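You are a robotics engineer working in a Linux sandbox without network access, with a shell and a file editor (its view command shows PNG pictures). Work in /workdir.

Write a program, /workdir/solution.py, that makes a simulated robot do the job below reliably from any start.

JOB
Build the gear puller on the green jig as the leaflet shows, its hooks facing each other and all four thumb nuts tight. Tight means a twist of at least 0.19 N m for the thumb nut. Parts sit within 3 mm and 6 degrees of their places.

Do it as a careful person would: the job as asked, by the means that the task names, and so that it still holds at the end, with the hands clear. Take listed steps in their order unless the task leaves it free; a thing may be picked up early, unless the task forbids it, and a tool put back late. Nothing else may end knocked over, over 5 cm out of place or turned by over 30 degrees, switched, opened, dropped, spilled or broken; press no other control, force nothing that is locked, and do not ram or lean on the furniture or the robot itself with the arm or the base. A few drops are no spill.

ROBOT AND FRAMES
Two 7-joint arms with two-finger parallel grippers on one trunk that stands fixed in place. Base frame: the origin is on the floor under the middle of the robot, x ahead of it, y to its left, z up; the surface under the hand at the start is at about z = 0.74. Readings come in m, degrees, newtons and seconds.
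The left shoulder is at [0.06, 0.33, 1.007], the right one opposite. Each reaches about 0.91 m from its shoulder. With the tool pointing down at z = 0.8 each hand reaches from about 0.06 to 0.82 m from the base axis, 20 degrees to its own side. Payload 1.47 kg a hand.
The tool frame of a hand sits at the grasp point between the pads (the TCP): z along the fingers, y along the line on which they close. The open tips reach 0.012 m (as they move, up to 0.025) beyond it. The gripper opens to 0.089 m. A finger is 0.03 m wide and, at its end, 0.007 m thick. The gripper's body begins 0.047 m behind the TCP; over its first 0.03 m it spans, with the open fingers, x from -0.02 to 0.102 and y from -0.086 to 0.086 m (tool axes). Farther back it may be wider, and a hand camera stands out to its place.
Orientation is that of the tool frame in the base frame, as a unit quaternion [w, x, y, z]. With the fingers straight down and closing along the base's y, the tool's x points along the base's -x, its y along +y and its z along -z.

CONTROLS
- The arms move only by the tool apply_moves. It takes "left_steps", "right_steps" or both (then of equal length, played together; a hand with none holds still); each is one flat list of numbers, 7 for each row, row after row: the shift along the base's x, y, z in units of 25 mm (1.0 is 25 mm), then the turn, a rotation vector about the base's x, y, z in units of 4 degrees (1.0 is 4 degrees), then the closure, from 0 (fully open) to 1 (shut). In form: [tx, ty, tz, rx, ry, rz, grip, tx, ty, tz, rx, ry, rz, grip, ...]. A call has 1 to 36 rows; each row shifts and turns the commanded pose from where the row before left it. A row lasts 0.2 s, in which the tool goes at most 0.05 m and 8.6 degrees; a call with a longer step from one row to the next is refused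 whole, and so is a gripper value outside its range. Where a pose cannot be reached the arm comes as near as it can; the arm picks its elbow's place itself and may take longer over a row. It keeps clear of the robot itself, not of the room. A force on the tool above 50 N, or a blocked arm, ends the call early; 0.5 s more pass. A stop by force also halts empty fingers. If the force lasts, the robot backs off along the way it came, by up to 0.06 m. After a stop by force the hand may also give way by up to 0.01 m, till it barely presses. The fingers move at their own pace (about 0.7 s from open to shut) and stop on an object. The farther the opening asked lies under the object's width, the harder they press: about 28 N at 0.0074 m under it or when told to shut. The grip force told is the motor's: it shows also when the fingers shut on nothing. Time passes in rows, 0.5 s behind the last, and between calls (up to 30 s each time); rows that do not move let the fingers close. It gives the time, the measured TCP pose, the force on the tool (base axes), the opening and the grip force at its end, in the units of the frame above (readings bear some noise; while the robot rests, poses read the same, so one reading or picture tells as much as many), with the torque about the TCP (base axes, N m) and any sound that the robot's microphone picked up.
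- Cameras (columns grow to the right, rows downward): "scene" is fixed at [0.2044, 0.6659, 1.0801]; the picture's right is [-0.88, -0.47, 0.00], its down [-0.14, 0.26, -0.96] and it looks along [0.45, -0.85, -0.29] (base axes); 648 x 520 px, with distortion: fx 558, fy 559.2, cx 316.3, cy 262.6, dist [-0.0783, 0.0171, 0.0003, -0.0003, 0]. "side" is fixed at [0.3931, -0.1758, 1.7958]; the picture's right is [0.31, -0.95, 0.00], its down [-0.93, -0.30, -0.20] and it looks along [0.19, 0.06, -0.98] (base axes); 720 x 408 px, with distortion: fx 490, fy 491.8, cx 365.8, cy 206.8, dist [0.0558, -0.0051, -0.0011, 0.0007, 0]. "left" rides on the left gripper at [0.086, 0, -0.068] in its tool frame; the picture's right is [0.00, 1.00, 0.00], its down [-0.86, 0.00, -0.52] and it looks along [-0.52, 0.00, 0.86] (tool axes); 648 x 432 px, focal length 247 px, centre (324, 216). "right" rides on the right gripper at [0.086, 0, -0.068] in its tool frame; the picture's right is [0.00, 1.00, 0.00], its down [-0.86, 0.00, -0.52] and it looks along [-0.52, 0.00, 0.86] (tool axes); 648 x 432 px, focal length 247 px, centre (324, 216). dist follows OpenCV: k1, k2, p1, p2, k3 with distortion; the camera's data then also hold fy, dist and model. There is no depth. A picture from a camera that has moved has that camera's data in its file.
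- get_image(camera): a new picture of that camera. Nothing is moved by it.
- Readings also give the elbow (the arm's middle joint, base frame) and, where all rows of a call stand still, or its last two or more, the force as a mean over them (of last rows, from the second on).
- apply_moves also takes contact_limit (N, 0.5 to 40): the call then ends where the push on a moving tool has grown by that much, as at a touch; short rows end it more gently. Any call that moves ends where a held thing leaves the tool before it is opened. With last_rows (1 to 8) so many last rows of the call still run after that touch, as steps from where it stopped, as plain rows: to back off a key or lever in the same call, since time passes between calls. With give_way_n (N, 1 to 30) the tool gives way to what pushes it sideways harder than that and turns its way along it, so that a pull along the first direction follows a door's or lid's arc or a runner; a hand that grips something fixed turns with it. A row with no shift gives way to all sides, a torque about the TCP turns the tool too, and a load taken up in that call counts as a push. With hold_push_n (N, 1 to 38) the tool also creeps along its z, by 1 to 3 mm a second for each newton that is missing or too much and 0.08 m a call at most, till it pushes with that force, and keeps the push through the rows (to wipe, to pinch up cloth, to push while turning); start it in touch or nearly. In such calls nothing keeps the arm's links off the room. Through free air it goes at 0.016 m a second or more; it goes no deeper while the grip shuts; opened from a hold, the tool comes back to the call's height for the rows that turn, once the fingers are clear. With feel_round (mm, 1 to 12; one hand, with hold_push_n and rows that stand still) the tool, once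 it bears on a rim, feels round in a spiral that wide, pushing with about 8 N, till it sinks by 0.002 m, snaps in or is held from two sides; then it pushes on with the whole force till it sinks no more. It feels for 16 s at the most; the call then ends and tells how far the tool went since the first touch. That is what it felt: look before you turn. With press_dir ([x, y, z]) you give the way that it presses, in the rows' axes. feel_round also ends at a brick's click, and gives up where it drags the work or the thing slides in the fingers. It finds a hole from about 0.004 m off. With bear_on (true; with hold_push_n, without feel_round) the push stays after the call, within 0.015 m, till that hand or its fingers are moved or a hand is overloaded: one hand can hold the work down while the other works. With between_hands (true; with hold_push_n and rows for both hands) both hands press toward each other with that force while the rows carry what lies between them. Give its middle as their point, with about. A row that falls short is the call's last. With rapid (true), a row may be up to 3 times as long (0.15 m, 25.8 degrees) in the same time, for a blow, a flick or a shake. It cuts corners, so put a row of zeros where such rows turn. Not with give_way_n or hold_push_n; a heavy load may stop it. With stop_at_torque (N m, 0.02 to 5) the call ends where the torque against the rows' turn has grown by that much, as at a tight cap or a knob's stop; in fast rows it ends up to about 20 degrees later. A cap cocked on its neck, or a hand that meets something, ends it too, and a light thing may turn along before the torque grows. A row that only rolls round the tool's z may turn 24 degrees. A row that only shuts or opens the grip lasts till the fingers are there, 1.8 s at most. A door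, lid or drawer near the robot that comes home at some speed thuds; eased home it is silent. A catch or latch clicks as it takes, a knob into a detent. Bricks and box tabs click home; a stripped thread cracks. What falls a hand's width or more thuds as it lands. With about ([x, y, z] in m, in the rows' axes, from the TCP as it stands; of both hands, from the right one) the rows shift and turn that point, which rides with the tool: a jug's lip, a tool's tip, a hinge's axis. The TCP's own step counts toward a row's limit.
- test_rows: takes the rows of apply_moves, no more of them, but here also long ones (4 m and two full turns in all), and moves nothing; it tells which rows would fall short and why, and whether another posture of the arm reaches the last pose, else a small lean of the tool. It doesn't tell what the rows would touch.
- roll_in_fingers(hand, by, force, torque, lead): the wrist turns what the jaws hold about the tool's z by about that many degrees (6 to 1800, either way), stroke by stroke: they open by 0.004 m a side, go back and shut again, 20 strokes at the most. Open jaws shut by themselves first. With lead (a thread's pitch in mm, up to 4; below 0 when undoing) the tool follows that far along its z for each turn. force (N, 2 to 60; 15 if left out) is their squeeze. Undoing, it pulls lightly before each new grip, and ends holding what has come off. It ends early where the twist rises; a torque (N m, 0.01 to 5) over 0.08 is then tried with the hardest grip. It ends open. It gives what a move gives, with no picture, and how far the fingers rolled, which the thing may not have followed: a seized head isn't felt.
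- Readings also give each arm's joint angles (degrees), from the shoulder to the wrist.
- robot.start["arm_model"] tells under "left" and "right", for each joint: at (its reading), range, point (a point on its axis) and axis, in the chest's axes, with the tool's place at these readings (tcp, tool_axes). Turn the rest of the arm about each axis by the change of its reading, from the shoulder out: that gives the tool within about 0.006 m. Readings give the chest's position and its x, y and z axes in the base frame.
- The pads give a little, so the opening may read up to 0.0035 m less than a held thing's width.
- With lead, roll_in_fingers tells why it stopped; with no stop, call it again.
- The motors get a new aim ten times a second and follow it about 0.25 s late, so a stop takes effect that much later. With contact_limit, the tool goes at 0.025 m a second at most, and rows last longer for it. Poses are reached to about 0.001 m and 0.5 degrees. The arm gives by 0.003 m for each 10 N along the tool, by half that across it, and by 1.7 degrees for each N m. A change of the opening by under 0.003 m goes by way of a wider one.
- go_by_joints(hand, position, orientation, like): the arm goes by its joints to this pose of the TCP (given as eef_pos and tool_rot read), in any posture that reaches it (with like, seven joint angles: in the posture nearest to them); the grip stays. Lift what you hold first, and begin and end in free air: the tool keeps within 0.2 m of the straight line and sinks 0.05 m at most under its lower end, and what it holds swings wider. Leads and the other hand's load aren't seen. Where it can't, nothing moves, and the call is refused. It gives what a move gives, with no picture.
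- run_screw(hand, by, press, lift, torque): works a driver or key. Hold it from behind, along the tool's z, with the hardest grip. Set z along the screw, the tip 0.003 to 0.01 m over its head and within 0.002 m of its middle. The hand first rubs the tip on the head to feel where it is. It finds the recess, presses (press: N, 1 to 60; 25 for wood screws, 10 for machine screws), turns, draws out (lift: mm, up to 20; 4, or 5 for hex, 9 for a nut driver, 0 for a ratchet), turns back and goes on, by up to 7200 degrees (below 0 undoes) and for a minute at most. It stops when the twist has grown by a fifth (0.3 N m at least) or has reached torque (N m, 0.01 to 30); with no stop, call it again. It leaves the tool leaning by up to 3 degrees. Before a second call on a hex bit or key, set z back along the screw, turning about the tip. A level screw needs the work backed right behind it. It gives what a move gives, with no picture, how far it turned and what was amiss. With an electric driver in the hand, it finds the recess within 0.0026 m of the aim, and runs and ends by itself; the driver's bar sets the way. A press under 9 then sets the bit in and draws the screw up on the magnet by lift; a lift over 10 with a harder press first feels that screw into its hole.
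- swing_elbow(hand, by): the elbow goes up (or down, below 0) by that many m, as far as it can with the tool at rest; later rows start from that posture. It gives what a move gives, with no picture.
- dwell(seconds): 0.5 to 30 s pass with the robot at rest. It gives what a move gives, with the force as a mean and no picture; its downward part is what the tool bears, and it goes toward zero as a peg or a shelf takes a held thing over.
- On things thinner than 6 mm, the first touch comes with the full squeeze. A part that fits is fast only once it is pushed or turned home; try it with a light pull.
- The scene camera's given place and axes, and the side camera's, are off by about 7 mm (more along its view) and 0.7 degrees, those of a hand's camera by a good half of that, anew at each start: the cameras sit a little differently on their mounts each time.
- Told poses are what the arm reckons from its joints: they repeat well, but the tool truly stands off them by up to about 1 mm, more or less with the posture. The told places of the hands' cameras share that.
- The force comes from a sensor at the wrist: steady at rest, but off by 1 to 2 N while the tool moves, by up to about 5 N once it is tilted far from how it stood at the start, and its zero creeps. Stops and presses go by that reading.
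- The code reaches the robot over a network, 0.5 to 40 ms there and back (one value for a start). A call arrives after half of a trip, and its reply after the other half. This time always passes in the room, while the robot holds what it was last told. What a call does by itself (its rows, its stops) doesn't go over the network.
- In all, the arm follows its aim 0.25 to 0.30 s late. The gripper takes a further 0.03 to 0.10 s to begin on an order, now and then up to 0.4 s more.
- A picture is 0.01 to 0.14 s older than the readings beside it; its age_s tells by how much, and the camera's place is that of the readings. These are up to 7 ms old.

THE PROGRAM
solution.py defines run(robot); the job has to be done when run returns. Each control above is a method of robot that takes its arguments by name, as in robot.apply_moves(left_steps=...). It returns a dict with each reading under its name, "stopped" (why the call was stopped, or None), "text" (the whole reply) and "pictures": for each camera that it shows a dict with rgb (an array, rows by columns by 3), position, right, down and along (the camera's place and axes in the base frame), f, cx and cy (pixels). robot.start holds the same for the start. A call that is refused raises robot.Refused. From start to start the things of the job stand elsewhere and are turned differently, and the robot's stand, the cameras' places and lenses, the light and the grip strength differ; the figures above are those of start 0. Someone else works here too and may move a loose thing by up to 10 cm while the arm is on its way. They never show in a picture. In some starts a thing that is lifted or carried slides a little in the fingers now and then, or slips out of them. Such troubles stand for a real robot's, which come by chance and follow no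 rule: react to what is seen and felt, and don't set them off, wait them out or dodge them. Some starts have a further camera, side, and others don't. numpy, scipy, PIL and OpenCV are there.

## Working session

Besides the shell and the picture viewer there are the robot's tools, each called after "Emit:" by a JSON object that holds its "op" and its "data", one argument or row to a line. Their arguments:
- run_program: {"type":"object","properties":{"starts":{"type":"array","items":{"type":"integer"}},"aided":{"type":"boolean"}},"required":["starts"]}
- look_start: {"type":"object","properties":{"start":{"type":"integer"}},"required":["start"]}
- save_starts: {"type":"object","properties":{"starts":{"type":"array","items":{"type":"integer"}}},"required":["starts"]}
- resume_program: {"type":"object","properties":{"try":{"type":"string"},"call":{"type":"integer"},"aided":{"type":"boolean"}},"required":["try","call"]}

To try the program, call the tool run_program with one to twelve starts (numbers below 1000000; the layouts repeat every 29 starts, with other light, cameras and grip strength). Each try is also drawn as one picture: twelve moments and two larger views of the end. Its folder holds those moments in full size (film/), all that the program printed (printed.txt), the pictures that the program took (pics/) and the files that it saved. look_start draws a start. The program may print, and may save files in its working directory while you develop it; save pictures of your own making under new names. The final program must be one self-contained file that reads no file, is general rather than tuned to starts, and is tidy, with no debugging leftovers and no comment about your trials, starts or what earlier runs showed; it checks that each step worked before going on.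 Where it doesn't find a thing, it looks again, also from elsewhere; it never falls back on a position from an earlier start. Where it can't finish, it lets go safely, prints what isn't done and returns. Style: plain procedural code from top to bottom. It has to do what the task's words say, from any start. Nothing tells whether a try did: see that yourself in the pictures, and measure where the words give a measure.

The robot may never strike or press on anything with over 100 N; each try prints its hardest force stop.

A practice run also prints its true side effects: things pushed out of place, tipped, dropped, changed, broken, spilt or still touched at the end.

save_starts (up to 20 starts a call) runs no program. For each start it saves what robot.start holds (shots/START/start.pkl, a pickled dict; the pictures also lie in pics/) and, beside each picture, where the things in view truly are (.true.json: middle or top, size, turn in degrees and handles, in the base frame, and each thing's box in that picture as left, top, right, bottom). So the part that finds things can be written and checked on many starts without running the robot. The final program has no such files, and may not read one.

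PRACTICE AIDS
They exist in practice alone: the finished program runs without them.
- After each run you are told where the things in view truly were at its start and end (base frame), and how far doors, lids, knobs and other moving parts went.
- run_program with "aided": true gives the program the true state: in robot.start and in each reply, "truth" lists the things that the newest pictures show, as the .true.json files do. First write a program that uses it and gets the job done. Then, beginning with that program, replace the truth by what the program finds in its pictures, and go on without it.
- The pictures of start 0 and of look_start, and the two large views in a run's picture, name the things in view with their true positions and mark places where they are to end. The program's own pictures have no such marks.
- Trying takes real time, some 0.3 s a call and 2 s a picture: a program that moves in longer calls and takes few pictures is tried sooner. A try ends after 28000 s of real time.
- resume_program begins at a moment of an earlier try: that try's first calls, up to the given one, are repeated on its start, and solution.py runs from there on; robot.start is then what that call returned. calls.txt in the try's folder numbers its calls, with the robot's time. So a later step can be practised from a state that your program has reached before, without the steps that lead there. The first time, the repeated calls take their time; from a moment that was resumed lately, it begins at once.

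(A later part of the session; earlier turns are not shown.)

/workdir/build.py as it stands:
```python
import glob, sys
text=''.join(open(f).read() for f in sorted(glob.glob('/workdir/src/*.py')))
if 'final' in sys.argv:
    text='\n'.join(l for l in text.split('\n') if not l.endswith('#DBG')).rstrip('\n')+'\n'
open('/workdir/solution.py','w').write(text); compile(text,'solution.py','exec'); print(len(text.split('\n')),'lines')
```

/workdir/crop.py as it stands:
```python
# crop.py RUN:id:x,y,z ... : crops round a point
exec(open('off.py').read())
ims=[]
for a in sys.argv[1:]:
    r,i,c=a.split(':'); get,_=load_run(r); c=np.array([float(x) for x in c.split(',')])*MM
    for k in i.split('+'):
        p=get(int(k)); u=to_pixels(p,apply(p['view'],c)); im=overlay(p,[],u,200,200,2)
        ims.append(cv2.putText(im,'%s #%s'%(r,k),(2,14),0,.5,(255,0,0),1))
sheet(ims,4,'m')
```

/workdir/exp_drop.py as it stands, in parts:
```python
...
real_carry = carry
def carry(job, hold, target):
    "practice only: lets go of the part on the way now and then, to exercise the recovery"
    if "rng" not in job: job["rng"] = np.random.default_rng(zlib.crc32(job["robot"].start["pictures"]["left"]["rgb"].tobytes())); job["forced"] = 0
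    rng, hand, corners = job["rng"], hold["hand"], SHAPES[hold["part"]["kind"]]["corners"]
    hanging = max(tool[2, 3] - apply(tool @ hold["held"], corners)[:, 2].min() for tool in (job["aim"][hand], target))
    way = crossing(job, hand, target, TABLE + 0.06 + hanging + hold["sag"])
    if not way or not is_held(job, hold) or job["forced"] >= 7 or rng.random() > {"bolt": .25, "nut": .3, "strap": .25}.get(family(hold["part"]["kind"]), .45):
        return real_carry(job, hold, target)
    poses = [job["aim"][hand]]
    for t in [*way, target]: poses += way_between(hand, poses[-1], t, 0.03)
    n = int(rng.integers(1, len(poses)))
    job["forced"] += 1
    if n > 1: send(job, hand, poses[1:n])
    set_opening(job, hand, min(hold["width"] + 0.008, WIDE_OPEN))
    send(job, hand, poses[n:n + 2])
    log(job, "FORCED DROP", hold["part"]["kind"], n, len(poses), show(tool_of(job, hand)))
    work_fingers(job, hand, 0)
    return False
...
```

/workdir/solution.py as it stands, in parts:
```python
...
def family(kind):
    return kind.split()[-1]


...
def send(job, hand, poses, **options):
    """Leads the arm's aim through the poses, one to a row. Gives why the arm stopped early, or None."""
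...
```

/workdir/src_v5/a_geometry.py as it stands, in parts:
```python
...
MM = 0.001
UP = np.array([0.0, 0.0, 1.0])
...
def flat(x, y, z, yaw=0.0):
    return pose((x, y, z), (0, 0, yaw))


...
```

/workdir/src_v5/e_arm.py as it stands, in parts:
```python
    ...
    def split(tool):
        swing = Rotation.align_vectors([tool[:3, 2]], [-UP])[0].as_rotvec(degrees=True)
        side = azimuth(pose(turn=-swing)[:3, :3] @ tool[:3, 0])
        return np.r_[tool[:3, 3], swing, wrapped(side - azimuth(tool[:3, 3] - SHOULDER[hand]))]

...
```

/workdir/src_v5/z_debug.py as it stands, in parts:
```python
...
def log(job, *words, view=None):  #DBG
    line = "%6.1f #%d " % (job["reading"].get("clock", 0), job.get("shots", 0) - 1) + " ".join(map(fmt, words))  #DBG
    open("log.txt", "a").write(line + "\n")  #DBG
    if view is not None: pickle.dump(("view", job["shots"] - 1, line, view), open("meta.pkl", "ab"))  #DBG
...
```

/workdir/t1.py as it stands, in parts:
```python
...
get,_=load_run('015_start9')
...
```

```bash
cd /workdir && cat > t4.py <<'E'
import sys; sys.argv=['',0,0]
exec(open('settle.py').read().split("if __name__=='__main__':\n    out")[0])
def P(x,y,z,yaw,a=0,b=0):
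    n=np.array([np.sin(np.radians(a)),np.sin(np.radians(b)),0]); n[2]=np.sqrt(1-n@n); T=np.eye(4); T[:3,:3]=Rotation.align_vectors([n],[UP])[0].as_matrix(); T=T@flat(0,0,0,yaw); T[:3,3]=np.array([x,y,z])*MM; return T
D=[(0,14,'lying nut',P(606.1,-197.6,754,-63.8,-8.3,8.8)),(0,11,'lying nut',P(606.1,-197.6,754,-63.8,-8.3,8.8)),(12,10,'strap',P(602.3,0.4,764.8,168.8,-18.1,2.4)),(12,10,'strap',P(613.5,12.7,772.1,5.4,-18.7,-34.7)),(6,14,'lying nut',P(836.9,-526.1,740,-136)),(24,6,'yoke',P(660.8,-9.8,752.1,29.8,12.4,.1)),(18,4,'strap',P(604.2,-46.4,752,146))]
pickle.dump(D,open('settled9.pkl','wb'))
E
python3 t4.py; python3 setsim.py 9 0 1 2 3 4 5 6
```

```text
0 lying nut inf 0.27965593338012695 {}
1 lying nut inf 0.2699263095855713 {}
2 strap sR6wl-3/119>R0/1 2.0s
2 strap 119.91657375876609 1.9962294101715088 {'width': 0.075, 'cost': np.float64(88.42857142857143), 'low': -0.003, 'side': 270, 'use': 'move'}
3 strap 56.11552986123835 0.283555269241333 {'width': 0.075, 'cost': np.float64(24.57142857142857), 'low': -0.004, 'side': 270, 'use': 'move'}
4 lying nut nR36/73>R32/14T>R0/0s318 0.9s
4 lying nut 73.32894478820917 0.9457590579986572 {'width': 0.0235, 'cost': np.float64(27.102040816326532), 'low': 0.002, 'side': 180, 'use': 'move'}
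5 yoke 46.904249791838154 0.11360430717468262 {'width': 0.084, 'cost': np.float64(4.86734693877551), 'low': 0.0015, 'side': 0, 'use': 'seat'}
6 strap 34.67389229186807 0.25574469566345215 {'width': 0.02, 'cost': np.float64(6.666666666666667), 'low': 0.0002, 'side': 180, 'use': 'move'}
{'nut': '2/3', 'strap2': '0/2', 'yoke': '0/1', 'strap': '0/1'}
```

```bash
cd /workdir && python3 - <<'E'
s=open('exp_drop.py').read()
s=s.replace('''job["forced"] >= 7 or rng.random() > {"bolt": .25, "nut": .3, "strap": .25}.get(family(hold["part"]["kind"]), .45):''','''job["forced"] >= 7 or rng.random() > {"bolt": .1, "nut": .4, "strap": .35}.get(family(hold["part"]["kind"]), .3):''')
s=s.replace('''    n = int(rng.integers(1, len(poses)))
    job["forced"] += 1
    if n > 1: send(job, hand, poses[1:n])
''','''    over = [k for k in range(2, len(poses)) if np.abs((poses[k - 1] - job["jig"]["pose"])[:2, 3]).max() < .09]
    if not over or np.abs((target - job["jig"]["pose"])[:2, 3]).max() > .09: return real_carry(job, hold, target)
    over = [k for k in over if k < len(poses) - 1] or over
    n = int(rng.choice(over))
    job["forced"] += 1
    if send(job, hand, poses[1:n]): return False
''')
open('exp_drop.py','w').write(s)
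E
python3 build.py && cat exp_drop.py >> solution.py
```

```text
1688 lines
```

Emit:
{"op": "run_program", "data": {
  "starts": [32,33,34,36,38,39,40,42,43,44,45,46],
  "aided": true
}}

```text
start 32: the program ran to its end; ended at 1505 s after 914 calls; force stops 0; side effects: none; picture: runs/019_start32/film.png
truly, at the start (base frame, m): puller bolt middle [0.588, -0.173, 0.76], turned 165.0 degrees; puller bolt middle [0.698, -0.175, 0.76], turned 171.0 degrees; puller bolt middle [0.711, 0.256, 0.76], turned -51.0 degrees; puller bolt middle [0.887, 0.228, 0.76], turned 94.0 degrees; link strap middle [0.484, 0.243, 0.757], turned -102.0 degrees; link strap middle [0.535, 0.23, 0.757], turned -106.0 degrees; link strap middle [0.585, 0.218, 0.757], turned -101.0 degrees; link strap middle [0.636, 0.206, 0.757], turned -104.0 degrees; red puller yoke middle [0.764, 0.01, 0.748], turned -13.0 degrees; puller leg middle [0.707, -0.232, 0.748], turned 75.0 degrees; puller leg middle [0.665, -0.331, 0.748], turned -103.0 degrees; thumb nut middle [0.629, 0.047, 0.748], turned -72.0 degrees; thumb nut middle [0.754, -0.313, 0.748], turned 79.0 degrees; thumb nut middle [0.58, 0.058, 0.748], turned 96.0 degrees; thumb nut middle [0.74, -0.133, 0.748], turned -174.0 degrees; strap rest middle [0.56, 0.224, 0.747], turned -14.0 degrees
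truly, at the end (base frame, m): puller bolt middle [0.69, -0.097, 0.767], turned 142.0 degrees; puller bolt middle [0.64, -0.009, 0.767], turned -158.0 degrees; puller bolt middle [0.69, -0.033, 0.767], turned -97.0 degrees; puller bolt middle [0.64, -0.121, 0.767], turned 36.0 degrees; link strap middle [0.665, -0.108, 0.754], turned -155.0 degrees; link strap middle [0.665, -0.021, 0.754], turned 154.0 degrees; link strap middle [0.665, -0.109, 0.774], turned -153.0 degrees; link strap middle [0.665, -0.021, 0.774], turned 154.0 degrees; red puller yoke middle [0.689, -0.064, 0.764], turned -90.0 degrees; puller leg middle [0.597, -0.013, 0.764], turned 88.0 degrees; puller leg middle [0.596, -0.117, 0.764], turned -89.0 degrees; thumb nut middle [0.655, -0.082, 0.764], turned 26.0 degrees; thumb nut middle [0.69, -0.033, 0.791], turned -51.0 degrees; thumb nut middle [0.64, -0.009, 0.791], turned -64.0 degrees; thumb nut middle [0.69, -0.097, 0.791], turned 32.0 degrees; plumb bob middle [0.542, -0.657, 0.749], turned -86.0 degrees
Not done: these parts aren't in place: nut

start 33: the program ran to its end; ended at 2023 s after 1255 calls; force stops 0; side effects: none; picture: runs/019_start33/film.png
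truly, at the start (base frame, m): puller bolt middle [0.456, 0.095, 0.76], turned -113.0 degrees; puller bolt middle [0.504, -0.164, 0.76], turned 147.0 degrees; puller bolt middle [0.722, -0.056, 0.76], turned -14.0 degrees; puller bolt middle [0.625, -0.176, 0.76], turned 178.0 degrees; link strap middle [0.529, 0.198, 0.757], turned -66.0 degrees; link strap middle [0.578, 0.217, 0.757], turned -70.0 degrees; link strap middle [0.626, 0.236, 0.757], turned -65.0 degrees; link strap middle [0.674, 0.255, 0.757], turned -68.0 degrees; red puller yoke middle [0.677, 0.062, 0.748], turned -115.0 degrees; puller leg middle [0.705, -0.255, 0.748], turned 79.0 degrees; puller leg middle [0.575, -0.263, 0.748], turned -75.0 degrees; thumb nut middle [0.467, 0.026, 0.748], turned 32.0 degrees; thumb nut middle [0.836, -0.34, 0.748], turned 75.0 degrees; thumb nut middle [0.797, -0.136, 0.748], turned 51.0 degrees; thumb nut middle [0.666, -0.371, 0.748], turned 8.0 degrees; strap rest middle [0.602, 0.227, 0.747], turned 22.0 degrees
truly, at the end (base frame, m): puller bolt middle [0.592, -0.153, 0.785], turned 17.0 degrees; puller bolt middle [0.644, -0.117, 0.771], turned -157.0 degrees; puller bolt middle [0.604, -0.155, 0.762], turned 37.0 degrees; puller bolt middle [0.578, -0.206, 0.775], turned -95.0 degrees; link strap middle [0.582, -0.177, 0.77], turned 79.0 degrees; link strap middle [0.589, -0.183, 0.792], turned 70.0 degrees; link strap middle [0.619, -0.13, 0.762], turned 44.0 degrees; link strap middle [0.654, -0.147, 0.764], turned 96.0 degrees; red puller yoke middle [0.62, -0.137, 0.779], turned 35.0 degrees; puller leg middle [0.6, -0.242, 0.763], turned -154.0 degrees; puller leg middle [0.574, -0.186, 0.759], turned 36.0 degrees; thumb nut middle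 [0.603, -0.161, 0.805], turned -8.0 degrees; thumb nut middle [0.202, -0.272, 0.752], turned 37.0 degrees; thumb nut middle [0.582, -0.21, 0.799], turned -137.0 degrees; thumb nut middle [0.656, -0.128, 0.788], turned -73.0 degrees; brass ferrule middle [0.54, 0.4, 0.747], turned -90.0 degrees
Not done: these parts aren't in place: nut, nut

start 34: the program ran to its end; ended at 1780 s after 1144 calls; force stops 0; side effects: none; picture: runs/019_start34/film.png
truly, at the start (base frame, m): puller bolt middle [0.693, 0.265, 0.76], turned 11.0 degrees; puller bolt middle [0.471, 0.057, 0.76], turned 14.0 degrees; puller bolt middle [0.789, 0.145, 0.76], turned 107.0 degrees; puller bolt middle [0.616, -0.118, 0.76], turned -4.0 degrees; link strap middle [0.476, 0.202, 0.757], turned -89.0 degrees; link strap middle [0.528, 0.202, 0.757], turned -93.0 degrees; link strap middle [0.58, 0.201, 0.757], turned -88.0 degrees; link strap middle [0.632, 0.2, 0.757], turned -91.0 degrees; red puller yoke middle [0.734, 0.025, 0.748], turned -154.0 degrees; puller leg middle [0.693, -0.186, 0.748], turned 95.0 degrees; puller leg middle [0.516, -0.308, 0.748], turned -127.0 degrees; thumb nut middle [0.649, -0.284, 0.748], turned 101.0 degrees; thumb nut middle [0.73, -0.106, 0.748], turned 86.0 degrees; thumb nut middle [0.758, -0.266, 0.748], turned 4.0 degrees; thumb nut middle [0.779, -0.126, 0.748], turned -68.0 degrees; strap rest middle [0.554, 0.201, 0.747], turned -1.0 degrees
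truly, at the end (base frame, m): puller bolt middle [0.64, -0.047, 0.767], turned -34.0 degrees; puller bolt middle [0.64, 0.017, 0.767], turned 30.0 degrees; puller bolt middle [0.59, -0.071, 0.767], turned 89.0 degrees; puller bolt middle [0.59, 0.041, 0.767], turned 22.0 degrees; link strap middle [0.615, 0.03, 0.754], turned -26.0 degrees; link strap middle [0.615, 0.029, 0.774], turned -26.0 degrees; link strap middle [0.615, -0.059, 0.754], turned 25.0 degrees; link strap middle [0.614, -0.058, 0.774], turned 25.0 degrees; red puller yoke middle [0.639, -0.015, 0.764], turned -89.0 degrees; puller leg middle [0.547, 0.038, 0.764], turned 89.0 degrees; puller leg middle [0.547, -0.067, 0.764], turned -88.0 degrees; thumb nut middle [0.629, -0.069, 0.765], turned -142.0 degrees; thumb nut middle [0.64, 0.017, 0.791], turned -50.0 degrees; thumb nut middle [0.64, -0.047, 0.791], turned -151.0 degrees; thumb nut middle [0.59, 0.041, 0.791], turned 59.0 degrees; plumb bob middle [0.492, -0.607, 0.749], turned -86.0 degrees
Not done: these parts aren't in place: nut

start 36: the program ran to its end; ended at 1585 s after 966 calls; force stops 0; side effects: none; picture: runs/019_start36/film.png
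truly, at the start (base frame, m): puller bolt middle [0.748, -0.104, 0.76], turned -152.0 degrees; puller bolt middle [0.783, 0.325, 0.76], turned 134.0 degrees; puller bolt middle [0.558, 0.421, 0.76], turned -35.0 degrees; puller bolt middle [0.679, -0.086, 0.76], turned -139.0 degrees; link strap middle [0.574, 0.339, 0.757], turned -95.0 degrees; link strap middle [0.625, 0.332, 0.757], turned -99.0 degrees; link strap middle [0.677, 0.326, 0.757], turned -94.0 degrees; link strap middle [0.728, 0.319, 0.757], turned -97.0 degrees; red puller yoke middle [0.662, 0.203, 0.748], turned -107.0 degrees; puller leg middle [0.713, -0.158, 0.748], turned 80.0 degrees; puller leg middle [0.682, -0.263, 0.748], turned -43.0 degrees; thumb nut middle [0.626, -0.093, 0.748], turned -41.0 degrees; thumb nut middle [0.454, -0.142, 0.748], turned 170.0 degrees; thumb nut middle [0.808, 0.031, 0.748], turned -44.0 degrees; thumb nut middle [0.8, -0.047, 0.748], turned 70.0 degrees; strap rest middle [0.651, 0.329, 0.747], turned -7.0 degrees
truly, at the end (base frame, m): puller bolt middle [0.64, 0.091, 0.767], turned -158.0 degrees; puller bolt middle [0.69, 0.004, 0.767], turned 89.0 degrees; puller bolt middle [0.69, 0.067, 0.767], turned -97.0 degrees; puller bolt middle [0.64, -0.021, 0.767], turned -159.0 degrees; link strap middle [0.665, -0.009, 0.754], turned 25.0 degrees; link strap middle [0.665, 0.08, 0.772], turned 155.0 degrees; link strap middle [0.664, -0.008, 0.778], turned -153.0 degrees; link strap middle [0.672, 0.019, 0.757], turned -176.0 degrees; red puller yoke middle [0.689, 0.035, 0.765], turned -90.0 degrees; puller leg middle [0.597, 0.087, 0.763], turned 89.0 degrees; puller leg middle [0.597, -0.017, 0.764], turned -89.0 degrees; thumb nut middle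 [0.689, 0.004, 0.791], turned 122.0 degrees; thumb nut middle [0.69, 0.068, 0.791], turned 59.0 degrees; thumb nut middle [0.64, -0.021, 0.791], turned 170.0 degrees; thumb nut middle [0.64, 0.091, 0.791], turned -64.0 degrees; plumb bob middle [0.542, -0.557, 0.749], turned -86.0 degrees

start 38: the program ran to its end; ended at 1312 s after 823 calls; force stops 0; side effects: none; picture: runs/019_start38/film.png
truly, at the start (base frame, m): puller bolt middle [0.749, 0.081, 0.76], turned 147.0 degrees; puller bolt middle [0.703, -0.143, 0.76], turned 120.0 degrees; puller bolt middle [0.479, -0.062, 0.76], turned 28.0 degrees; puller bolt middle [0.372, 0.053, 0.76], turned -20.0 degrees; link strap middle [0.606, 0.22, 0.757], turned -89.0 degrees; link strap middle [0.658, 0.22, 0.757], turned -93.0 degrees; link strap middle [0.71, 0.219, 0.757], turned -88.0 degrees; link strap middle [0.762, 0.218, 0.757], turned -91.0 degrees; red puller yoke middle [0.644, 0.066, 0.748], turned -102.0 degrees; puller leg middle [0.597, -0.172, 0.748], turned 83.0 degrees; puller leg middle [0.733, -0.237, 0.748], turned 1.0 degrees; thumb nut middle [0.64, -0.239, 0.748], turned 72.0 degrees; thumb nut middle [0.457, -0.351, 0.748], turned 13.0 degrees; thumb nut middle [0.471, -0.114, 0.748], turned -11.0 degrees; thumb nut middle [0.756, -0.04, 0.748], turned -128.0 degrees; brass ferrule middle [0.568, 0.345, 0.747], turned -90.0 degrees
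truly, at the end (base frame, m): puller bolt middle [0.59, -0.12, 0.767], turned 154.0 degrees; puller bolt middle [0.59, -0.009, 0.767], turned 142.0 degrees; puller bolt middle [0.64, -0.097, 0.767], turned 22.0 degrees; puller bolt middle [0.64, -0.033, 0.767], turned -38.0 degrees; link strap middle [0.615, -0.021, 0.754], turned -26.0 degrees; link strap middle [0.615, -0.021, 0.774], turned -26.0 degrees; link strap middle [0.614, -0.109, 0.754], turned 26.0 degrees; link strap middle [0.615, -0.108, 0.774], turned 25.0 degrees; red puller yoke middle [0.639, -0.065, 0.764], turned -90.0 degrees; puller leg middle [0.547, -0.013, 0.764], turned 88.0 degrees; puller leg middle [0.547, -0.117, 0.764], turned -88.0 degrees; thumb nut middle [0.64, -0.097, 0.791], turned -77.0 degrees; thumb nut middle [0.64, -0.033, 0.791], turned -118.0 degrees; thumb nut middle [0.59, -0.009, 0.791], turned -136.0 degrees; thumb nut middle [0.606, -0.16, 0.752], turned 33.0 degrees; plumb bob middle [0.492, -0.657, 0.749], turned -86.0 degrees
Not done: these parts aren't in place: nut

start 39: the program ran to its end; ended at 1549 s after 955 calls; force stops 0; side effects: none; picture: runs/019_start39/film.png
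truly, at the start (base frame, m): puller bolt middle [0.672, -0.115, 0.76], turned -161.0 degrees; puller bolt middle [0.737, 0.179, 0.76], turned 173.0 degrees; puller bolt middle [0.73, -0.174, 0.76], turned -27.0 degrees; puller bolt middle [0.773, -0.101, 0.76], turned -153.0 degrees; link strap middle [0.469, 0.265, 0.757], turned -117.0 degrees; link strap middle [0.515, 0.24, 0.757], turned -121.0 degrees; link strap middle [0.56, 0.215, 0.757], turned -116.0 degrees; link strap middle [0.606, 0.189, 0.757], turned -119.0 degrees; red puller yoke middle [0.677, 0.063, 0.748], turned -58.0 degrees; puller leg middle [0.649, -0.185, 0.748], turned 108.0 degrees; puller leg middle [0.769, -0.366, 0.748], turned -96.0 degrees; thumb nut middle [0.427, -0.19, 0.748], turned -57.0 degrees; thumb nut middle [0.647, -0.278, 0.748], turned -162.0 degrees; thumb nut middle [0.677, -0.341, 0.748], turned -113.0 degrees; thumb nut middle [0.579, -0.262, 0.748], turned 89.0 degrees; strap rest middle [0.538, 0.227, 0.747], turned -29.0 degrees
truly, at the end (base frame, m): puller bolt middle [0.64, -0.097, 0.767], turned -158.0 degrees; puller bolt middle [0.64, -0.033, 0.767], turned 144.0 degrees; puller bolt middle [0.59, -0.009, 0.767], turned 22.0 degrees; puller bolt middle [0.59, -0.121, 0.767], turned 141.0 degrees; link strap middle [0.615, -0.108, 0.754], turned -154.0 degrees; link strap middle [0.615, -0.021, 0.754], turned 155.0 degrees; link strap middle [0.616, -0.109, 0.774], turned 26.0 degrees; link strap middle [0.615, -0.021, 0.774], turned 154.0 degrees; red puller yoke middle [0.64, -0.065, 0.764], turned -90.0 degrees; puller leg middle [0.548, -0.013, 0.764], turned 89.0 degrees; puller leg middle [0.547, -0.117, 0.764], turned -89.0 degrees; thumb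 nut middle [0.59, -0.009, 0.791], turned -27.0 degrees; thumb nut middle [0.64, -0.097, 0.791], turned 54.0 degrees; thumb nut middle [0.64, -0.033, 0.791], turned 118.0 degrees; thumb nut middle [0.59, -0.121, 0.791], turned -141.0 degrees; brass ferrule middle [0.54, 0.4, 0.747], turned -90.0 degrees

start 40: the program ran to its end; ended at 848 s after 517 calls; force stops 0; side effects: none; picture: runs/019_start40/film.png
truly, at the start (base frame, m): puller bolt middle [0.473, 0.073, 0.76], turned 121.0 degrees; puller bolt middle [0.611, 0.2, 0.76], turned 35.0 degrees; puller bolt middle [0.482, -0.071, 0.76], turned 88.0 degrees; puller bolt middle [0.79, -0.04, 0.76], turned 126.0 degrees; link strap middle [0.527, 0.302, 0.757], turned -79.0 degrees; link strap middle [0.579, 0.311, 0.757], turned -83.0 degrees; link strap middle [0.63, 0.319, 0.757], turned -78.0 degrees; link strap middle [0.681, 0.328, 0.757], turned -81.0 degrees; red puller yoke middle [0.708, 0.129, 0.748], turned -84.0 degrees; puller leg middle [0.649, -0.152, 0.748], turned 85.0 degrees; puller leg middle [0.514, -0.258, 0.748], turned -70.0 degrees; thumb nut middle [0.424, 0.093, 0.747], turned -49.0 degrees; thumb nut middle [0.691, -0.037, 0.748], turned -125.0 degrees; thumb nut middle [0.758, -0.222, 0.748], turned 88.0 degrees; thumb nut middle [0.701, 0.017, 0.748], turned 112.0 degrees; strap rest middle [0.604, 0.315, 0.747], turned 9.0 degrees
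truly, at the end (base frame, m): puller bolt middle [0.64, -0.047, 0.767], turned 145.0 degrees; puller bolt middle [0.64, 0.017, 0.767], turned 22.0 degrees; puller bolt middle [0.59, 0.041, 0.767], turned 142.0 degrees; puller bolt middle [0.59, -0.071, 0.767], turned 141.0 degrees; link strap middle [0.615, 0.029, 0.754], turned -26.0 degrees; link strap middle [0.615, -0.059, 0.774], turned 26.0 degrees; link strap middle [0.615, -0.059, 0.754], turned 26.0 degrees; link strap middle [0.615, 0.03, 0.774], turned -26.0 degrees; red puller yoke middle [0.639, -0.014, 0.764], turned -90.0 degrees; puller leg middle [0.547, 0.037, 0.764], turned 88.0 degrees; puller leg middle [0.548, -0.067, 0.764], turned -89.0 degrees; thumb nut middle [0.59, 0.041, 0.791], turned 99.0 degrees; thumb nut middle [0.64, -0.047, 0.791], turned 57.0 degrees; thumb nut middle [0.59, -0.071, 0.791], turned 1.0 degrees; thumb nut middle [0.64, 0.017, 0.791], turned -73.0 degrees; plumb bob middle [0.492, -0.607, 0.749], turned -86.0 degrees

start 42: the program ran to its end; ended at 1409 s after 867 calls; force stops 0; side effects: none; picture: runs/019_start42/film.png
truly, at the start (base frame, m): puller bolt middle [0.48, 0.237, 0.76], turned 112.0 degrees; puller bolt middle [0.489, 0.191, 0.76], turned -42.0 degrees; puller bolt middle [0.391, -0.186, 0.76], turned -44.0 degrees; puller bolt middle [0.76, -0.142, 0.76], turned -77.0 degrees; link strap middle [0.606, 0.118, 0.757], turned -87.0 degrees; link strap middle [0.658, 0.119, 0.757], turned -91.0 degrees; link strap middle [0.71, 0.119, 0.757], turned -86.0 degrees; link strap middle [0.762, 0.12, 0.757], turned -89.0 degrees; red puller yoke middle [0.621, -0.02, 0.748], turned -106.0 degrees; puller leg middle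 [0.73, -0.336, 0.748], turned 106.0 degrees; puller leg middle [0.715, -0.233, 0.748], turned -25.0 degrees; thumb nut middle [0.576, -0.384, 0.748], turned 111.0 degrees; thumb nut middle [0.634, -0.341, 0.748], turned 39.0 degrees; thumb nut middle [0.439, -0.256, 0.748], turned 161.0 degrees; thumb nut middle [0.688, -0.455, 0.748], turned 53.0 degrees; leaflet middle [0.888, -0.201, 0.882], turned -92.0 degrees
truly, at the end (base frame, m): puller bolt middle [0.64, -0.133, 0.767], turned 82.0 degrees; puller bolt middle [0.64, -0.197, 0.767], turned -98.0 degrees; puller bolt middle [0.59, -0.109, 0.767], turned -38.0 degrees; puller bolt middle [0.59, -0.221, 0.767], turned -159.0 degrees; link strap middle [0.615, -0.121, 0.754], turned 154.0 degrees; link strap middle [0.615, -0.122, 0.774], turned -26.0 degrees; link strap middle [0.615, -0.209, 0.754], turned -155.0 degrees; link strap middle [0.615, -0.209, 0.774], turned -154.0 degrees; red puller yoke middle [0.639, -0.165, 0.764], turned -90.0 degrees; puller leg middle [0.547, -0.113, 0.764], turned 90.0 degrees; puller leg middle [0.546, -0.217, 0.764], turned -88.0 degrees; thumb nut middle [0.59, -0.109, 0.791], turned -26.0 degrees; thumb nut middle [0.64, -0.133, 0.791], turned 151.0 degrees; thumb nut middle [0.64, -0.197, 0.791], turned 0.0 degrees; thumb nut middle [0.59, -0.221, 0.791], turned 12.0 degrees; longest screwdriver shank middle [0.68, 0.515, 0.814], turned -70.0 degrees

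start 43: the program ran to its end; ended at 1560 s after 964 calls; force stops 0; side effects: none; picture: runs/019_start43/film.png
truly, at the start (base frame, m): puller bolt middle [0.728, 0.283, 0.76], turned -145.0 degrees; puller bolt middle [0.864, 0.371, 0.76], turned 123.0 degrees; puller bolt middle [0.657, 0.128, 0.76], turned -121.0 degrees; puller bolt middle [0.781, 0.057, 0.76], turned 37.0 degrees; link strap middle [0.624, 0.202, 0.757], turned -95.0 degrees; link strap middle [0.676, 0.196, 0.757], turned -99.0 degrees; link strap middle [0.727, 0.189, 0.757], turned -94.0 degrees; link strap middle [0.779, 0.182, 0.757], turned -97.0 degrees; red puller yoke middle [0.464, 0.212, 0.748], turned 149.0 degrees; puller leg middle [0.736, -0.177, 0.748], turned 113.0 degrees; puller leg middle [0.738, -0.084, 0.748], turned 124.0 degrees; thumb nut middle [0.494, 0.017, 0.748], turned -15.0 degrees; thumb nut middle [0.737, -0.246, 0.748], turned -86.0 degrees; thumb nut middle [0.425, -0.055, 0.748], turned 27.0 degrees; thumb nut middle [0.547, -0.125, 0.748], turned 133.0 degrees; brass ferrule middle [0.59, 0.5, 0.747], turned -90.0 degrees
truly, at the end (base frame, m): puller bolt middle [0.69, 0.067, 0.767], turned -158.0 degrees; puller bolt middle [0.64, -0.021, 0.767], turned 90.0 degrees; puller bolt middle [0.69, 0.003, 0.767], turned -157.0 degrees; puller bolt middle [0.64, 0.091, 0.767], turned 21.0 degrees; link strap middle [0.664, -0.008, 0.754], turned 26.0 degrees; link strap middle [0.665, 0.08, 0.774], turned -26.0 degrees; link strap middle [0.665, 0.079, 0.754], turned -26.0 degrees; link strap middle [0.665, -0.008, 0.774], turned -155.0 degrees; red puller yoke middle [0.689, 0.035, 0.764], turned -91.0 degrees; puller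 leg middle [0.597, 0.088, 0.764], turned 89.0 degrees; puller leg middle [0.596, -0.017, 0.764], turned -89.0 degrees; thumb nut middle [0.66, 0.061, 0.764], turned 7.0 degrees; thumb nut middle [0.69, 0.003, 0.791], turned 165.0 degrees; thumb nut middle [0.64, 0.091, 0.791], turned -109.0 degrees; thumb nut middle [0.69, 0.067, 0.791], turned -1.0 degrees; plumb bob middle [0.542, -0.557, 0.749], turned -86.0 degrees
Not done: these parts aren't in place: nut

start 44: the program ran to its end; ended at 1214 s after 700 calls; force stops 0; side effects: none; picture: runs/019_start44/film.png
truly, at the start (base frame, m): puller bolt middle [0.493, 0.147, 0.76], turned -84.0 degrees; puller bolt middle [0.48, 0.199, 0.76], turned -79.0 degrees; puller bolt middle [0.703, -0.038, 0.76], turned 9.0 degrees; puller bolt middle [0.742, -0.065, 0.76], turned -127.0 degrees; link strap middle [0.596, 0.349, 0.757], turned -91.0 degrees; link strap middle [0.648, 0.346, 0.757], turned -95.0 degrees; link strap middle [0.7, 0.344, 0.757], turned -90.0 degrees; link strap middle [0.752, 0.341, 0.757], turned -93.0 degrees; red puller yoke middle [0.728, 0.19, 0.748], turned 166.0 degrees; puller leg middle [0.638, -0.151, 0.748], turned 110.0 degrees; puller leg middle [0.752, 0.074, 0.748], turned 77.0 degrees; thumb nut middle [0.567, -0.078, 0.748], turned 109.0 degrees; thumb nut middle [0.823, -0.219, 0.748], turned 147.0 degrees; thumb nut middle [0.438, -0.128, 0.748], turned -161.0 degrees; thumb nut middle [0.448, 0.023, 0.748], turned 179.0 degrees; strap rest middle [0.674, 0.345, 0.747], turned -3.0 degrees
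truly, at the end (base frame, m): puller bolt middle [0.64, 0.067, 0.767], turned -97.0 degrees; puller bolt middle [0.648, -0.012, 0.757], turned -27.0 degrees; puller bolt middle [0.59, 0.091, 0.767], turned 21.0 degrees; puller bolt middle [0.589, -0.021, 0.767], turned -150.0 degrees; link strap middle [0.614, 0.08, 0.776], turned 155.0 degrees; link strap middle [0.615, 0.08, 0.754], turned 154.0 degrees; link strap middle [0.612, -0.009, 0.779], turned -155.0 degrees; link strap middle [0.615, -0.009, 0.758], turned -153.0 degrees; red puller yoke middle [0.635, 0.036, 0.768], turned -96.0 degrees; puller leg middle [0.547, 0.087, 0.764], turned 89.0 degrees; puller leg middle [0.546, -0.016, 0.765], turned -90.0 degrees; thumb nut middle [0.639, 0.004, 0.791], turned -2.0 degrees; thumb nut middle [0.59, 0.091, 0.791], turned -5.0 degrees; thumb nut middle [0.61, 0.056, 0.76], turned -59.0 degrees; thumb nut middle [0.64, 0.068, 0.791], turned 39.0 degrees; plumb bob middle [0.492, -0.557, 0.749], turned -86.0 degrees
Not done: these parts aren't in place: nut

start 45: the program ran to its end; ended at 2821 s after 1707 calls; force stops 0; side effects: none; picture: runs/019_start45/film.png
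truly, at the start (base frame, m): puller bolt middle [0.502, -0.028, 0.76], turned 55.0 degrees; puller bolt middle [0.61, -0.011, 0.76], turned 125.0 degrees; puller bolt middle [0.438, 0.095, 0.76], turned -178.0 degrees; puller bolt middle [0.511, 0.423, 0.76], turned -143.0 degrees; link strap middle [0.573, 0.42, 0.757], turned -99.0 degrees; link strap middle [0.624, 0.41, 0.757], turned -103.0 degrees; link strap middle [0.675, 0.4, 0.757], turned -98.0 degrees; link strap middle [0.726, 0.389, 0.757], turned -101.0 degrees; red puller yoke middle [0.646, 0.254, 0.748], turned -113.0 degrees; puller leg middle [0.718, 0.059, 0.748], turned 80.0 degrees; puller leg middle [0.422, -0.003, 0.748], turned -71.0 degrees; thumb nut middle [0.742, -0.092, 0.748], turned 57.0 degrees; thumb nut middle [0.718, -0.184, 0.748], turned -70.0 degrees; thumb nut middle [0.57, -0.261, 0.748], turned 27.0 degrees; thumb nut middle [0.607, -0.195, 0.748], turned 36.0 degrees; brass ferrule middle [0.568, 0.495, 0.747], turned -90.0 degrees
truly, at the end (base frame, m): puller bolt middle [0.64, 0.053, 0.767], turned 88.0 degrees; puller bolt middle [0.581, -0.077, 0.757], turned 140.0 degrees; puller bolt middle [0.553, 0.063, 0.757], turned -85.0 degrees; puller bolt middle [0.59, 0.141, 0.767], turned -147.0 degrees; link strap middle [0.672, 0.432, 0.742], turned 140.0 degrees; link strap middle [0.676, 0.303, 0.742], turned 121.0 degrees; link strap middle [0.632, 0.277, 0.754], turned 119.0 degrees; link strap middle [0.604, 0.173, 0.753], turned 90.0 degrees; red puller yoke middle [0.646, 0.254, 0.748], turned -113.0 degrees; puller leg middle [0.718, 0.059, 0.748], turned 80.0 degrees; puller leg middle [0.422, -0.003, 0.748], turned -71.0 degrees; thumb nut middle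 [0.742, -0.092, 0.748], turned 57.0 degrees; thumb nut middle [0.718, -0.184, 0.748], turned -70.0 degrees; thumb nut middle [0.57, -0.261, 0.748], turned 27.0 degrees; thumb nut middle [0.607, -0.195, 0.748], turned 36.0 degrees; plumb bob middle [0.492, -0.507, 0.749], turned -86.0 degrees
Not done: these parts aren't in place: bolt, strap, strap, yoke, left leg, right leg, strap, strap, nut, nut, nut, nut

start 46: the program ran to its end; ended at 1920 s after 1143 calls; force stops 0; side effects: none; picture: runs/019_start46/film.png
truly, at the start (base frame, m): puller bolt middle [0.797, 0.345, 0.76], turned -16.0 degrees; puller bolt middle [0.718, -0.098, 0.76], turned -142.0 degrees; puller bolt middle [0.748, 0.042, 0.76], turned 4.0 degrees; puller bolt middle [0.562, 0.292, 0.76], turned -17.0 degrees; link strap middle [0.621, 0.267, 0.757], turned -86.0 degrees; link strap middle [0.673, 0.269, 0.757], turned -90.0 degrees; link strap middle [0.725, 0.27, 0.757], turned -85.0 degrees; link strap middle [0.777, 0.272, 0.757], turned -88.0 degrees; red puller yoke middle [0.735, 0.152, 0.748], turned -73.0 degrees; puller leg middle [0.798, -0.132, 0.748], turned 91.0 degrees; puller leg middle [0.756, -0.225, 0.748], turned -159.0 degrees; thumb nut middle [0.675, -0.203, 0.748], turned 178.0 degrees; thumb nut middle [0.467, -0.078, 0.748], turned -133.0 degrees; thumb nut middle [0.698, -0.367, 0.748], turned 159.0 degrees; thumb nut middle [0.55, -0.256, 0.748], turned 63.0 degrees; brass ferrule middle [0.618, 0.395, 0.747], turned -90.0 degrees
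truly, at the end (base frame, m): puller bolt middle [0.69, -0.047, 0.767], turned -30.0 degrees; puller bolt middle [0.64, 0.041, 0.767], turned -150.0 degrees; puller bolt middle [0.64, -0.071, 0.767], turned 34.0 degrees; puller bolt middle [0.704, 0.005, 0.756], turned 44.0 degrees; link strap middle [0.633, 0.103, 0.742], turned -5.0 degrees; link strap middle [0.664, -0.059, 0.754], turned 26.0 degrees; link strap middle [0.655, 0.198, 0.742], turned -123.0 degrees; link strap middle [0.665, -0.06, 0.775], turned 25.0 degrees; red puller yoke middle [0.69, -0.015, 0.766], turned -92.0 degrees; puller leg middle [0.597, 0.037, 0.763], turned 89.0 degrees; puller leg middle [0.596, -0.067, 0.764], turned -89.0 degrees; thumb nut middle [0.605, 0.125, 0.748], turned 178.0 degrees; thumb nut middle [0.146, -0.1, 0.053], turned 27.0 degrees; thumb nut middle [0.698, -0.367, 0.748], turned 159.0 degrees; thumb nut middle [0.55, -0.256, 0.748], turned 63.0 degrees; plumb bob middle [0.542, -0.607, 0.749], turned -86.0 degrees
Not done: these parts aren't in place: nut, nut, nut, nut
```

```bash
cd /workdir
cat > ev.sh <<'E'
#!/bin/bash
# ev.sh RUN from to : events
grep -v '    \. ' runs/$1/log.txt | sed 's/ t-\?0.0,-\?0.0//g' | grep -E "${P:-FORCED|LOST|found|NO PLAN|MISSED|FELT|PUT DOWN|PICK|seated|SLID|STUCK|out [1-9]}" | awk -v a=$2 -v b=$3 '$1>=a && $1<=b' | cut -c1-${W:-118}
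E
chmod +x ev.sh; for s in 32 33 34 36 38 39 40 42 43 44 45 46; do echo "== $s: forced $(grep -c FORCED runs/019_start$s/log.txt) lost $(grep -c ' LOST ' runs/019_start$s/log.txt) missed $(grep -c MISSED runs/019_start$s/log.txt) noplan $(grep -c 'NO PLAN' runs/019_start$s/log.txt) allover $(grep -c 'ALL OVER' runs/019_start$s/log.txt) out $(grep -c 'out [1-9]' runs/019_start$s/log.txt)"; done; echo; ./ev.sh 019_start36 80 1150 | grep -v 'seated bolt'
```

```text
== 32: forced 6 lost 7 missed 0 noplan 4 allover 6 out 0
== 33: forced 7 lost 7 missed 0 noplan 4 allover 10 out 0
== 34: forced 4 lost 5 missed 2 noplan 4 allover 10 out 0
== 36: forced 5 lost 6 missed 0 noplan 0 allover 6 out 0
== 38: forced 1 lost 1 missed 0 noplan 4 allover 8 out 0
== 39: forced 5 lost 9 missed 2 noplan 2 allover 4 out 0
== 40: forced 6 lost 6 missed 0 noplan 0 allover 0 out 0
== 42: forced 7 lost 7 missed 0 noplan 1 allover 4 out 0
== 43: forced 5 lost 5 missed 4 noplan 4 allover 7 out 0
== 44: forced 2 lost 2 missed 1 noplan 4 allover 4 out 0
== 45: forced 1 lost 1 missed 1 noplan 4 allover 20 out 0
== 46: forced 7 lost 12 missed 2 noplan 0 allover 4 out 0

  93.6 #14 PICK bolt left True 1.72 (780.7 324.4 787.3 y0.9 t-6.0,-0.1) 0.02 0.021
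 128.2 #16 FELT ['clock: 128.2', "left joints allow a turn about the tool's z of: [180.0, -200.0]", 'the left tool wen
 132.6 #17 PICK bolt right True 4.64 (746.8 -104.6 787.3 y23.9 t-5.5,-2.4) 0.02 0.021
 158.8 #20 PICK bolt right True 0.201 (678.5 -86.8 785.8 y26.5) 0.02 0.021
 177.4 #23 PICK strap left True 3.93 (624.5 331.8 780.2 y80.6) 0.032 0.0002
 210.9 #26 seated strap 0.752 (0.5 -0.1 0.0 y-0.3)
 210.9 #26 PICK strap left True 1.54 (727.7 318.4 780.2 y82.4) 0.032 0.0002
 230.0 #27 FORCED DROP strap 14 17 (664.6 -9.4 825.0 y25.7 t-0.1,0.2)
 231.2 #27 LOST strap
 434.1 #68 found strap 0.402 (719.9 -153.2 749.7 y179.7 t-12.2,26.5)
 434.1 #68 PICK strap right False 39.6 (734.0 -142.0 776.4 y-0.3 t-12.2,26.5) 0.032 0.0002
 649.3 #110 PICK strap left True 1.54 (572.9 338.6 780.2 y84.6) 0.032 0.0002
 673.6 #111 FORCED DROP strap 12 17 (656.4 19.3 824.8 y30.2 t-0.1,-0.1)
 674.8 #111 LOST strap
 690.5 #114 found strap 0.659 (643.9 72.3 753.9 y39.0 t-10.5,4.4)
 778.9 #130 found strap 0.597 (643.1 73.0 757.7 y38.9 t3.8,-12.9)
 778.9 #130 PICK strap left False 65.4 (642.6 70.9 774.2 y129.2 t-3.0,-4.9) 0.087 0.0002
 802.6 #131 PUT DOWN strap (444.5 34.9 740.0 y150.0) (446.5 38.4 760.1 y-120.0 t6.0,10.4)
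 817.9 #131 PICK strap left False 42.3 (642.4 71.7 773.7 y-51.1 t-3.7,-3.6) 0.087 -0.004
 925.8 #151 found strap 0.574 (664.2 77.8 755.0 y154.0)
 925.8 #151 PICK strap left True 0.651 (664.2 77.8 780.2 y-26.0) 0.032 0.0002
 946.2 #152 PUT DOWN strap (524.5 194.9 740.0 y150.0) (524.5 194.9 765.2 y-30.0)
 955.6 #152 PICK strap left True 0.696 (444.5 34.9 765.2 y-30.0) 0.032 0.0002
 981.4 #155 seated strap 0.729 (-0.4 0.1 0.0 y0.0)
 981.4 #155 PICK yoke left True 6.49 (662.4 202.7 755.5 y-17.6) 0.0889 0.0015
1008.9 #157 FELT ['clock: 1008.9', "left joints allow a turn about the tool's z of: [220.0, -160.0]", 'the left tool w
1013.5 #158 seated yoke 0.288 (0.5 -0.2 0.0 y-0.8)
1018.0 #159 seated yoke 0.549 (0.4 -0.5 0.0 y0.4)
1018.0 #159 PICK left leg right True 5.86 (716.6 -153.5 767.0 y-9.8) 0.027 0.002
1047.5 #162 seated left leg 0.344 (1.0 0.8 0.0 y1.4)
1047.5 #162 PICK right leg right True 2.91 (687.9 -263.5 767.0 y46.8) 0.027 0.002
1072.9 #165 seated right leg 0.524 (0.2 0.4 0.0 y-0.7)
1072.9 #165 PICK strap left True 3.19 (524.5 194.9 765.2 y-30.0) 0.032 0.0002
1104.7 #168 seated strap 0.552 (-1.6 -0.5 0.0 y0.4)
1104.7 #168 PICK strap left True 1.57 (676.1 325.2 780.2 y85.4) 0.032 0.0002
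1146.3 #170 FELT ['clock: 1146.3', "left joints allow a turn about the tool's z of: [250.0, -130.0]", 'the left tool w
```

```bash
cd /workdir && P='.' W=150 ./ev.sh 019_start36 230 300; P='.' W=150 ./ev.sh 019_start36 674 850;  ./ev.sh 019_start44 80 700 | grep -v -E 'seated|PICK'; ./ev.sh 019_start45 80 700 | head -30; python3 crop.py 019_start36:28+29+112+113:665,20,760 019_start36:130+131+132+149:665,50,760
```

```text
 230.0 #27 FORCED DROP strap 14 17 (664.6 -9.4 825.0 y25.7 t-0.1,0.2)
 231.2 #27 LOST strap
 234.3 #27 LOOK NEAR ['strap'] [0.66 -0.01]
 251.9 #30 LOOK NEAR ['strap'] [0.66 -0.01]
 269.9 #34 LOOK ALL OVER ['strap'] None
 674.8 #111 LOST strap
 677.9 #111 LOOK NEAR ['strap'] [0.66 0.02]
 690.5 #114 found strap 0.659 (643.9 72.3 753.9 y39.0 t-10.5,4.4)
 690.5 #114 LOOK NEAR ['strap'] [0.66 0.02]
 713.8 #118 LOOK ALL OVER ['strap'] None
 778.9 #130 found strap 0.597 (643.1 73.0 757.7 y38.9 t3.8,-12.9)
 778.9 #130 PICK strap left False 65.4 (642.6 70.9 774.2 y129.2 t-3.0,-4.9) 0.087 0.0002
 792.5 #131 check strap 0.468 [0.47] (644.0 71.0 753.9 y38.9 t-10.5,4.4) was strap (643.9 72.3 753.9 y39.0 t-10.5,4.4)
 798.6 #131 touch -4.55
 801.1 #131    out 0
 802.6 #131 PUT DOWN strap (444.5 34.9 740.0 y150.0) (446.5 38.4 760.1 y-120.0 t6.0,10.4)
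 815.6 #131 touch 0.41
 817.9 #131 PICK strap left False 42.3 (642.4 71.7 773.7 y-51.1 t-3.7,-3.6) 0.087 -0.004
 824.2 #132 check strap 0.105 [0.1] (642.4 73.1 757.7 y35.8 t3.1,-13.1) was strap (643.1 73.0 757.7 y38.9 t3.8,-12.9)
 824.2 #132 LOOK NEAR ['strap'] [0.64 0.07]
 834.9 #135 LOOK NEAR ['strap'] [0.64 0.07]
 213.6 #27 FORCED DROP strap 15 18 (615.7 -9.0 825.4 y26.0 t-0.1,-0.0)
 214.5 #27 LOST strap
 235.1 #30 found strap 0.787 (627.9 11.3 752.0 y41.7)
 251.2 #31 PUT DOWN strap (575.0 194.4 740.0 y60.0) (560.0 168.3 765.7 y60.0)
 301.3 #33 FELT ['clock: 301.3', "left joints allow a turn about the tool's z of: [260.0, -140.0]", 'the left tool wen
 347.6 #36 FELT ['clock: 347.6', "left joints allow a turn about the tool's z of: [220.0, -180.0]", 'the left tool wen
 409.4 #43 SLID right leg 0.358 0.579 4.56 (-36.3 0.5 26.9 y178.9 t-7.2,1.8) was (-35.1 0.0 26.2 y180.0 t-6.0,-0.0) op
 467.2 #47 FELT ['clock: 467.2', "left joints allow a turn about the tool's z of: [200.0, -200.0]", 'the left tool wen
 512.1 #50 FELT ['clock: 512.1', "left joints allow a turn about the tool's z of: [260.0, -140.0]", 'the left tool wen
 592.6 #59 FORCED DROP nut 11 14 (589.8 90.7 826.1 y44.8 t0.1,0.0)
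 593.6 #59 LOST nut
 615.0 #62 found nut 0.69 (593.6 57.1 752.0 y0.3)
 630.6 #63 MISSED 0
 658.0 #67 found nut 0.682 (610.0 55.4 752.0 y0.2)
 683.9 #68 PUT DOWN nut (574.9 -105.1 740.0 y0.0) (568.5 -108.9 769.9 y30.0 t-25.7,-14.5)
  92.9 #14 seated bolt 0.539 (-0.2 -0.2 0.0 y-0.1)
  92.9 #14 PICK bolt left True 0.258 (438.1 95.1 785.8 y-44.6) 0.02 0.021
 105.6 #15 FORCED DROP bolt 6 13 (582.5 65.0 845.6 y-25.1 t0.1,0.1)
 106.5 #15 LOST bolt
 214.2 #34 found lying bolt 0.436 (551.4 67.9 752.0 y-4.2)
 214.2 #34 PICK lying bolt left True 22.1 (563.6 67.0 782.2 y-4.2 t31.9,-2.2) 0.02 0.001
 450.7 #76 found bolt 0.405 (669.1 368.9 757.3 y47.9 t1.7,13.5)
 450.7 #76 PICK bolt left False 25.7 (670.4 379.6 801.8 y63.2 t1.7,13.5) 0.02 0.021
 692.5 #118 found lying bolt 0.392 (585.9 410.7 752.0 y81.9)
 692.5 #118 PICK bolt left True 0.273 (501.1 -27.1 785.8 y-53.1) 0.02 0.021
```

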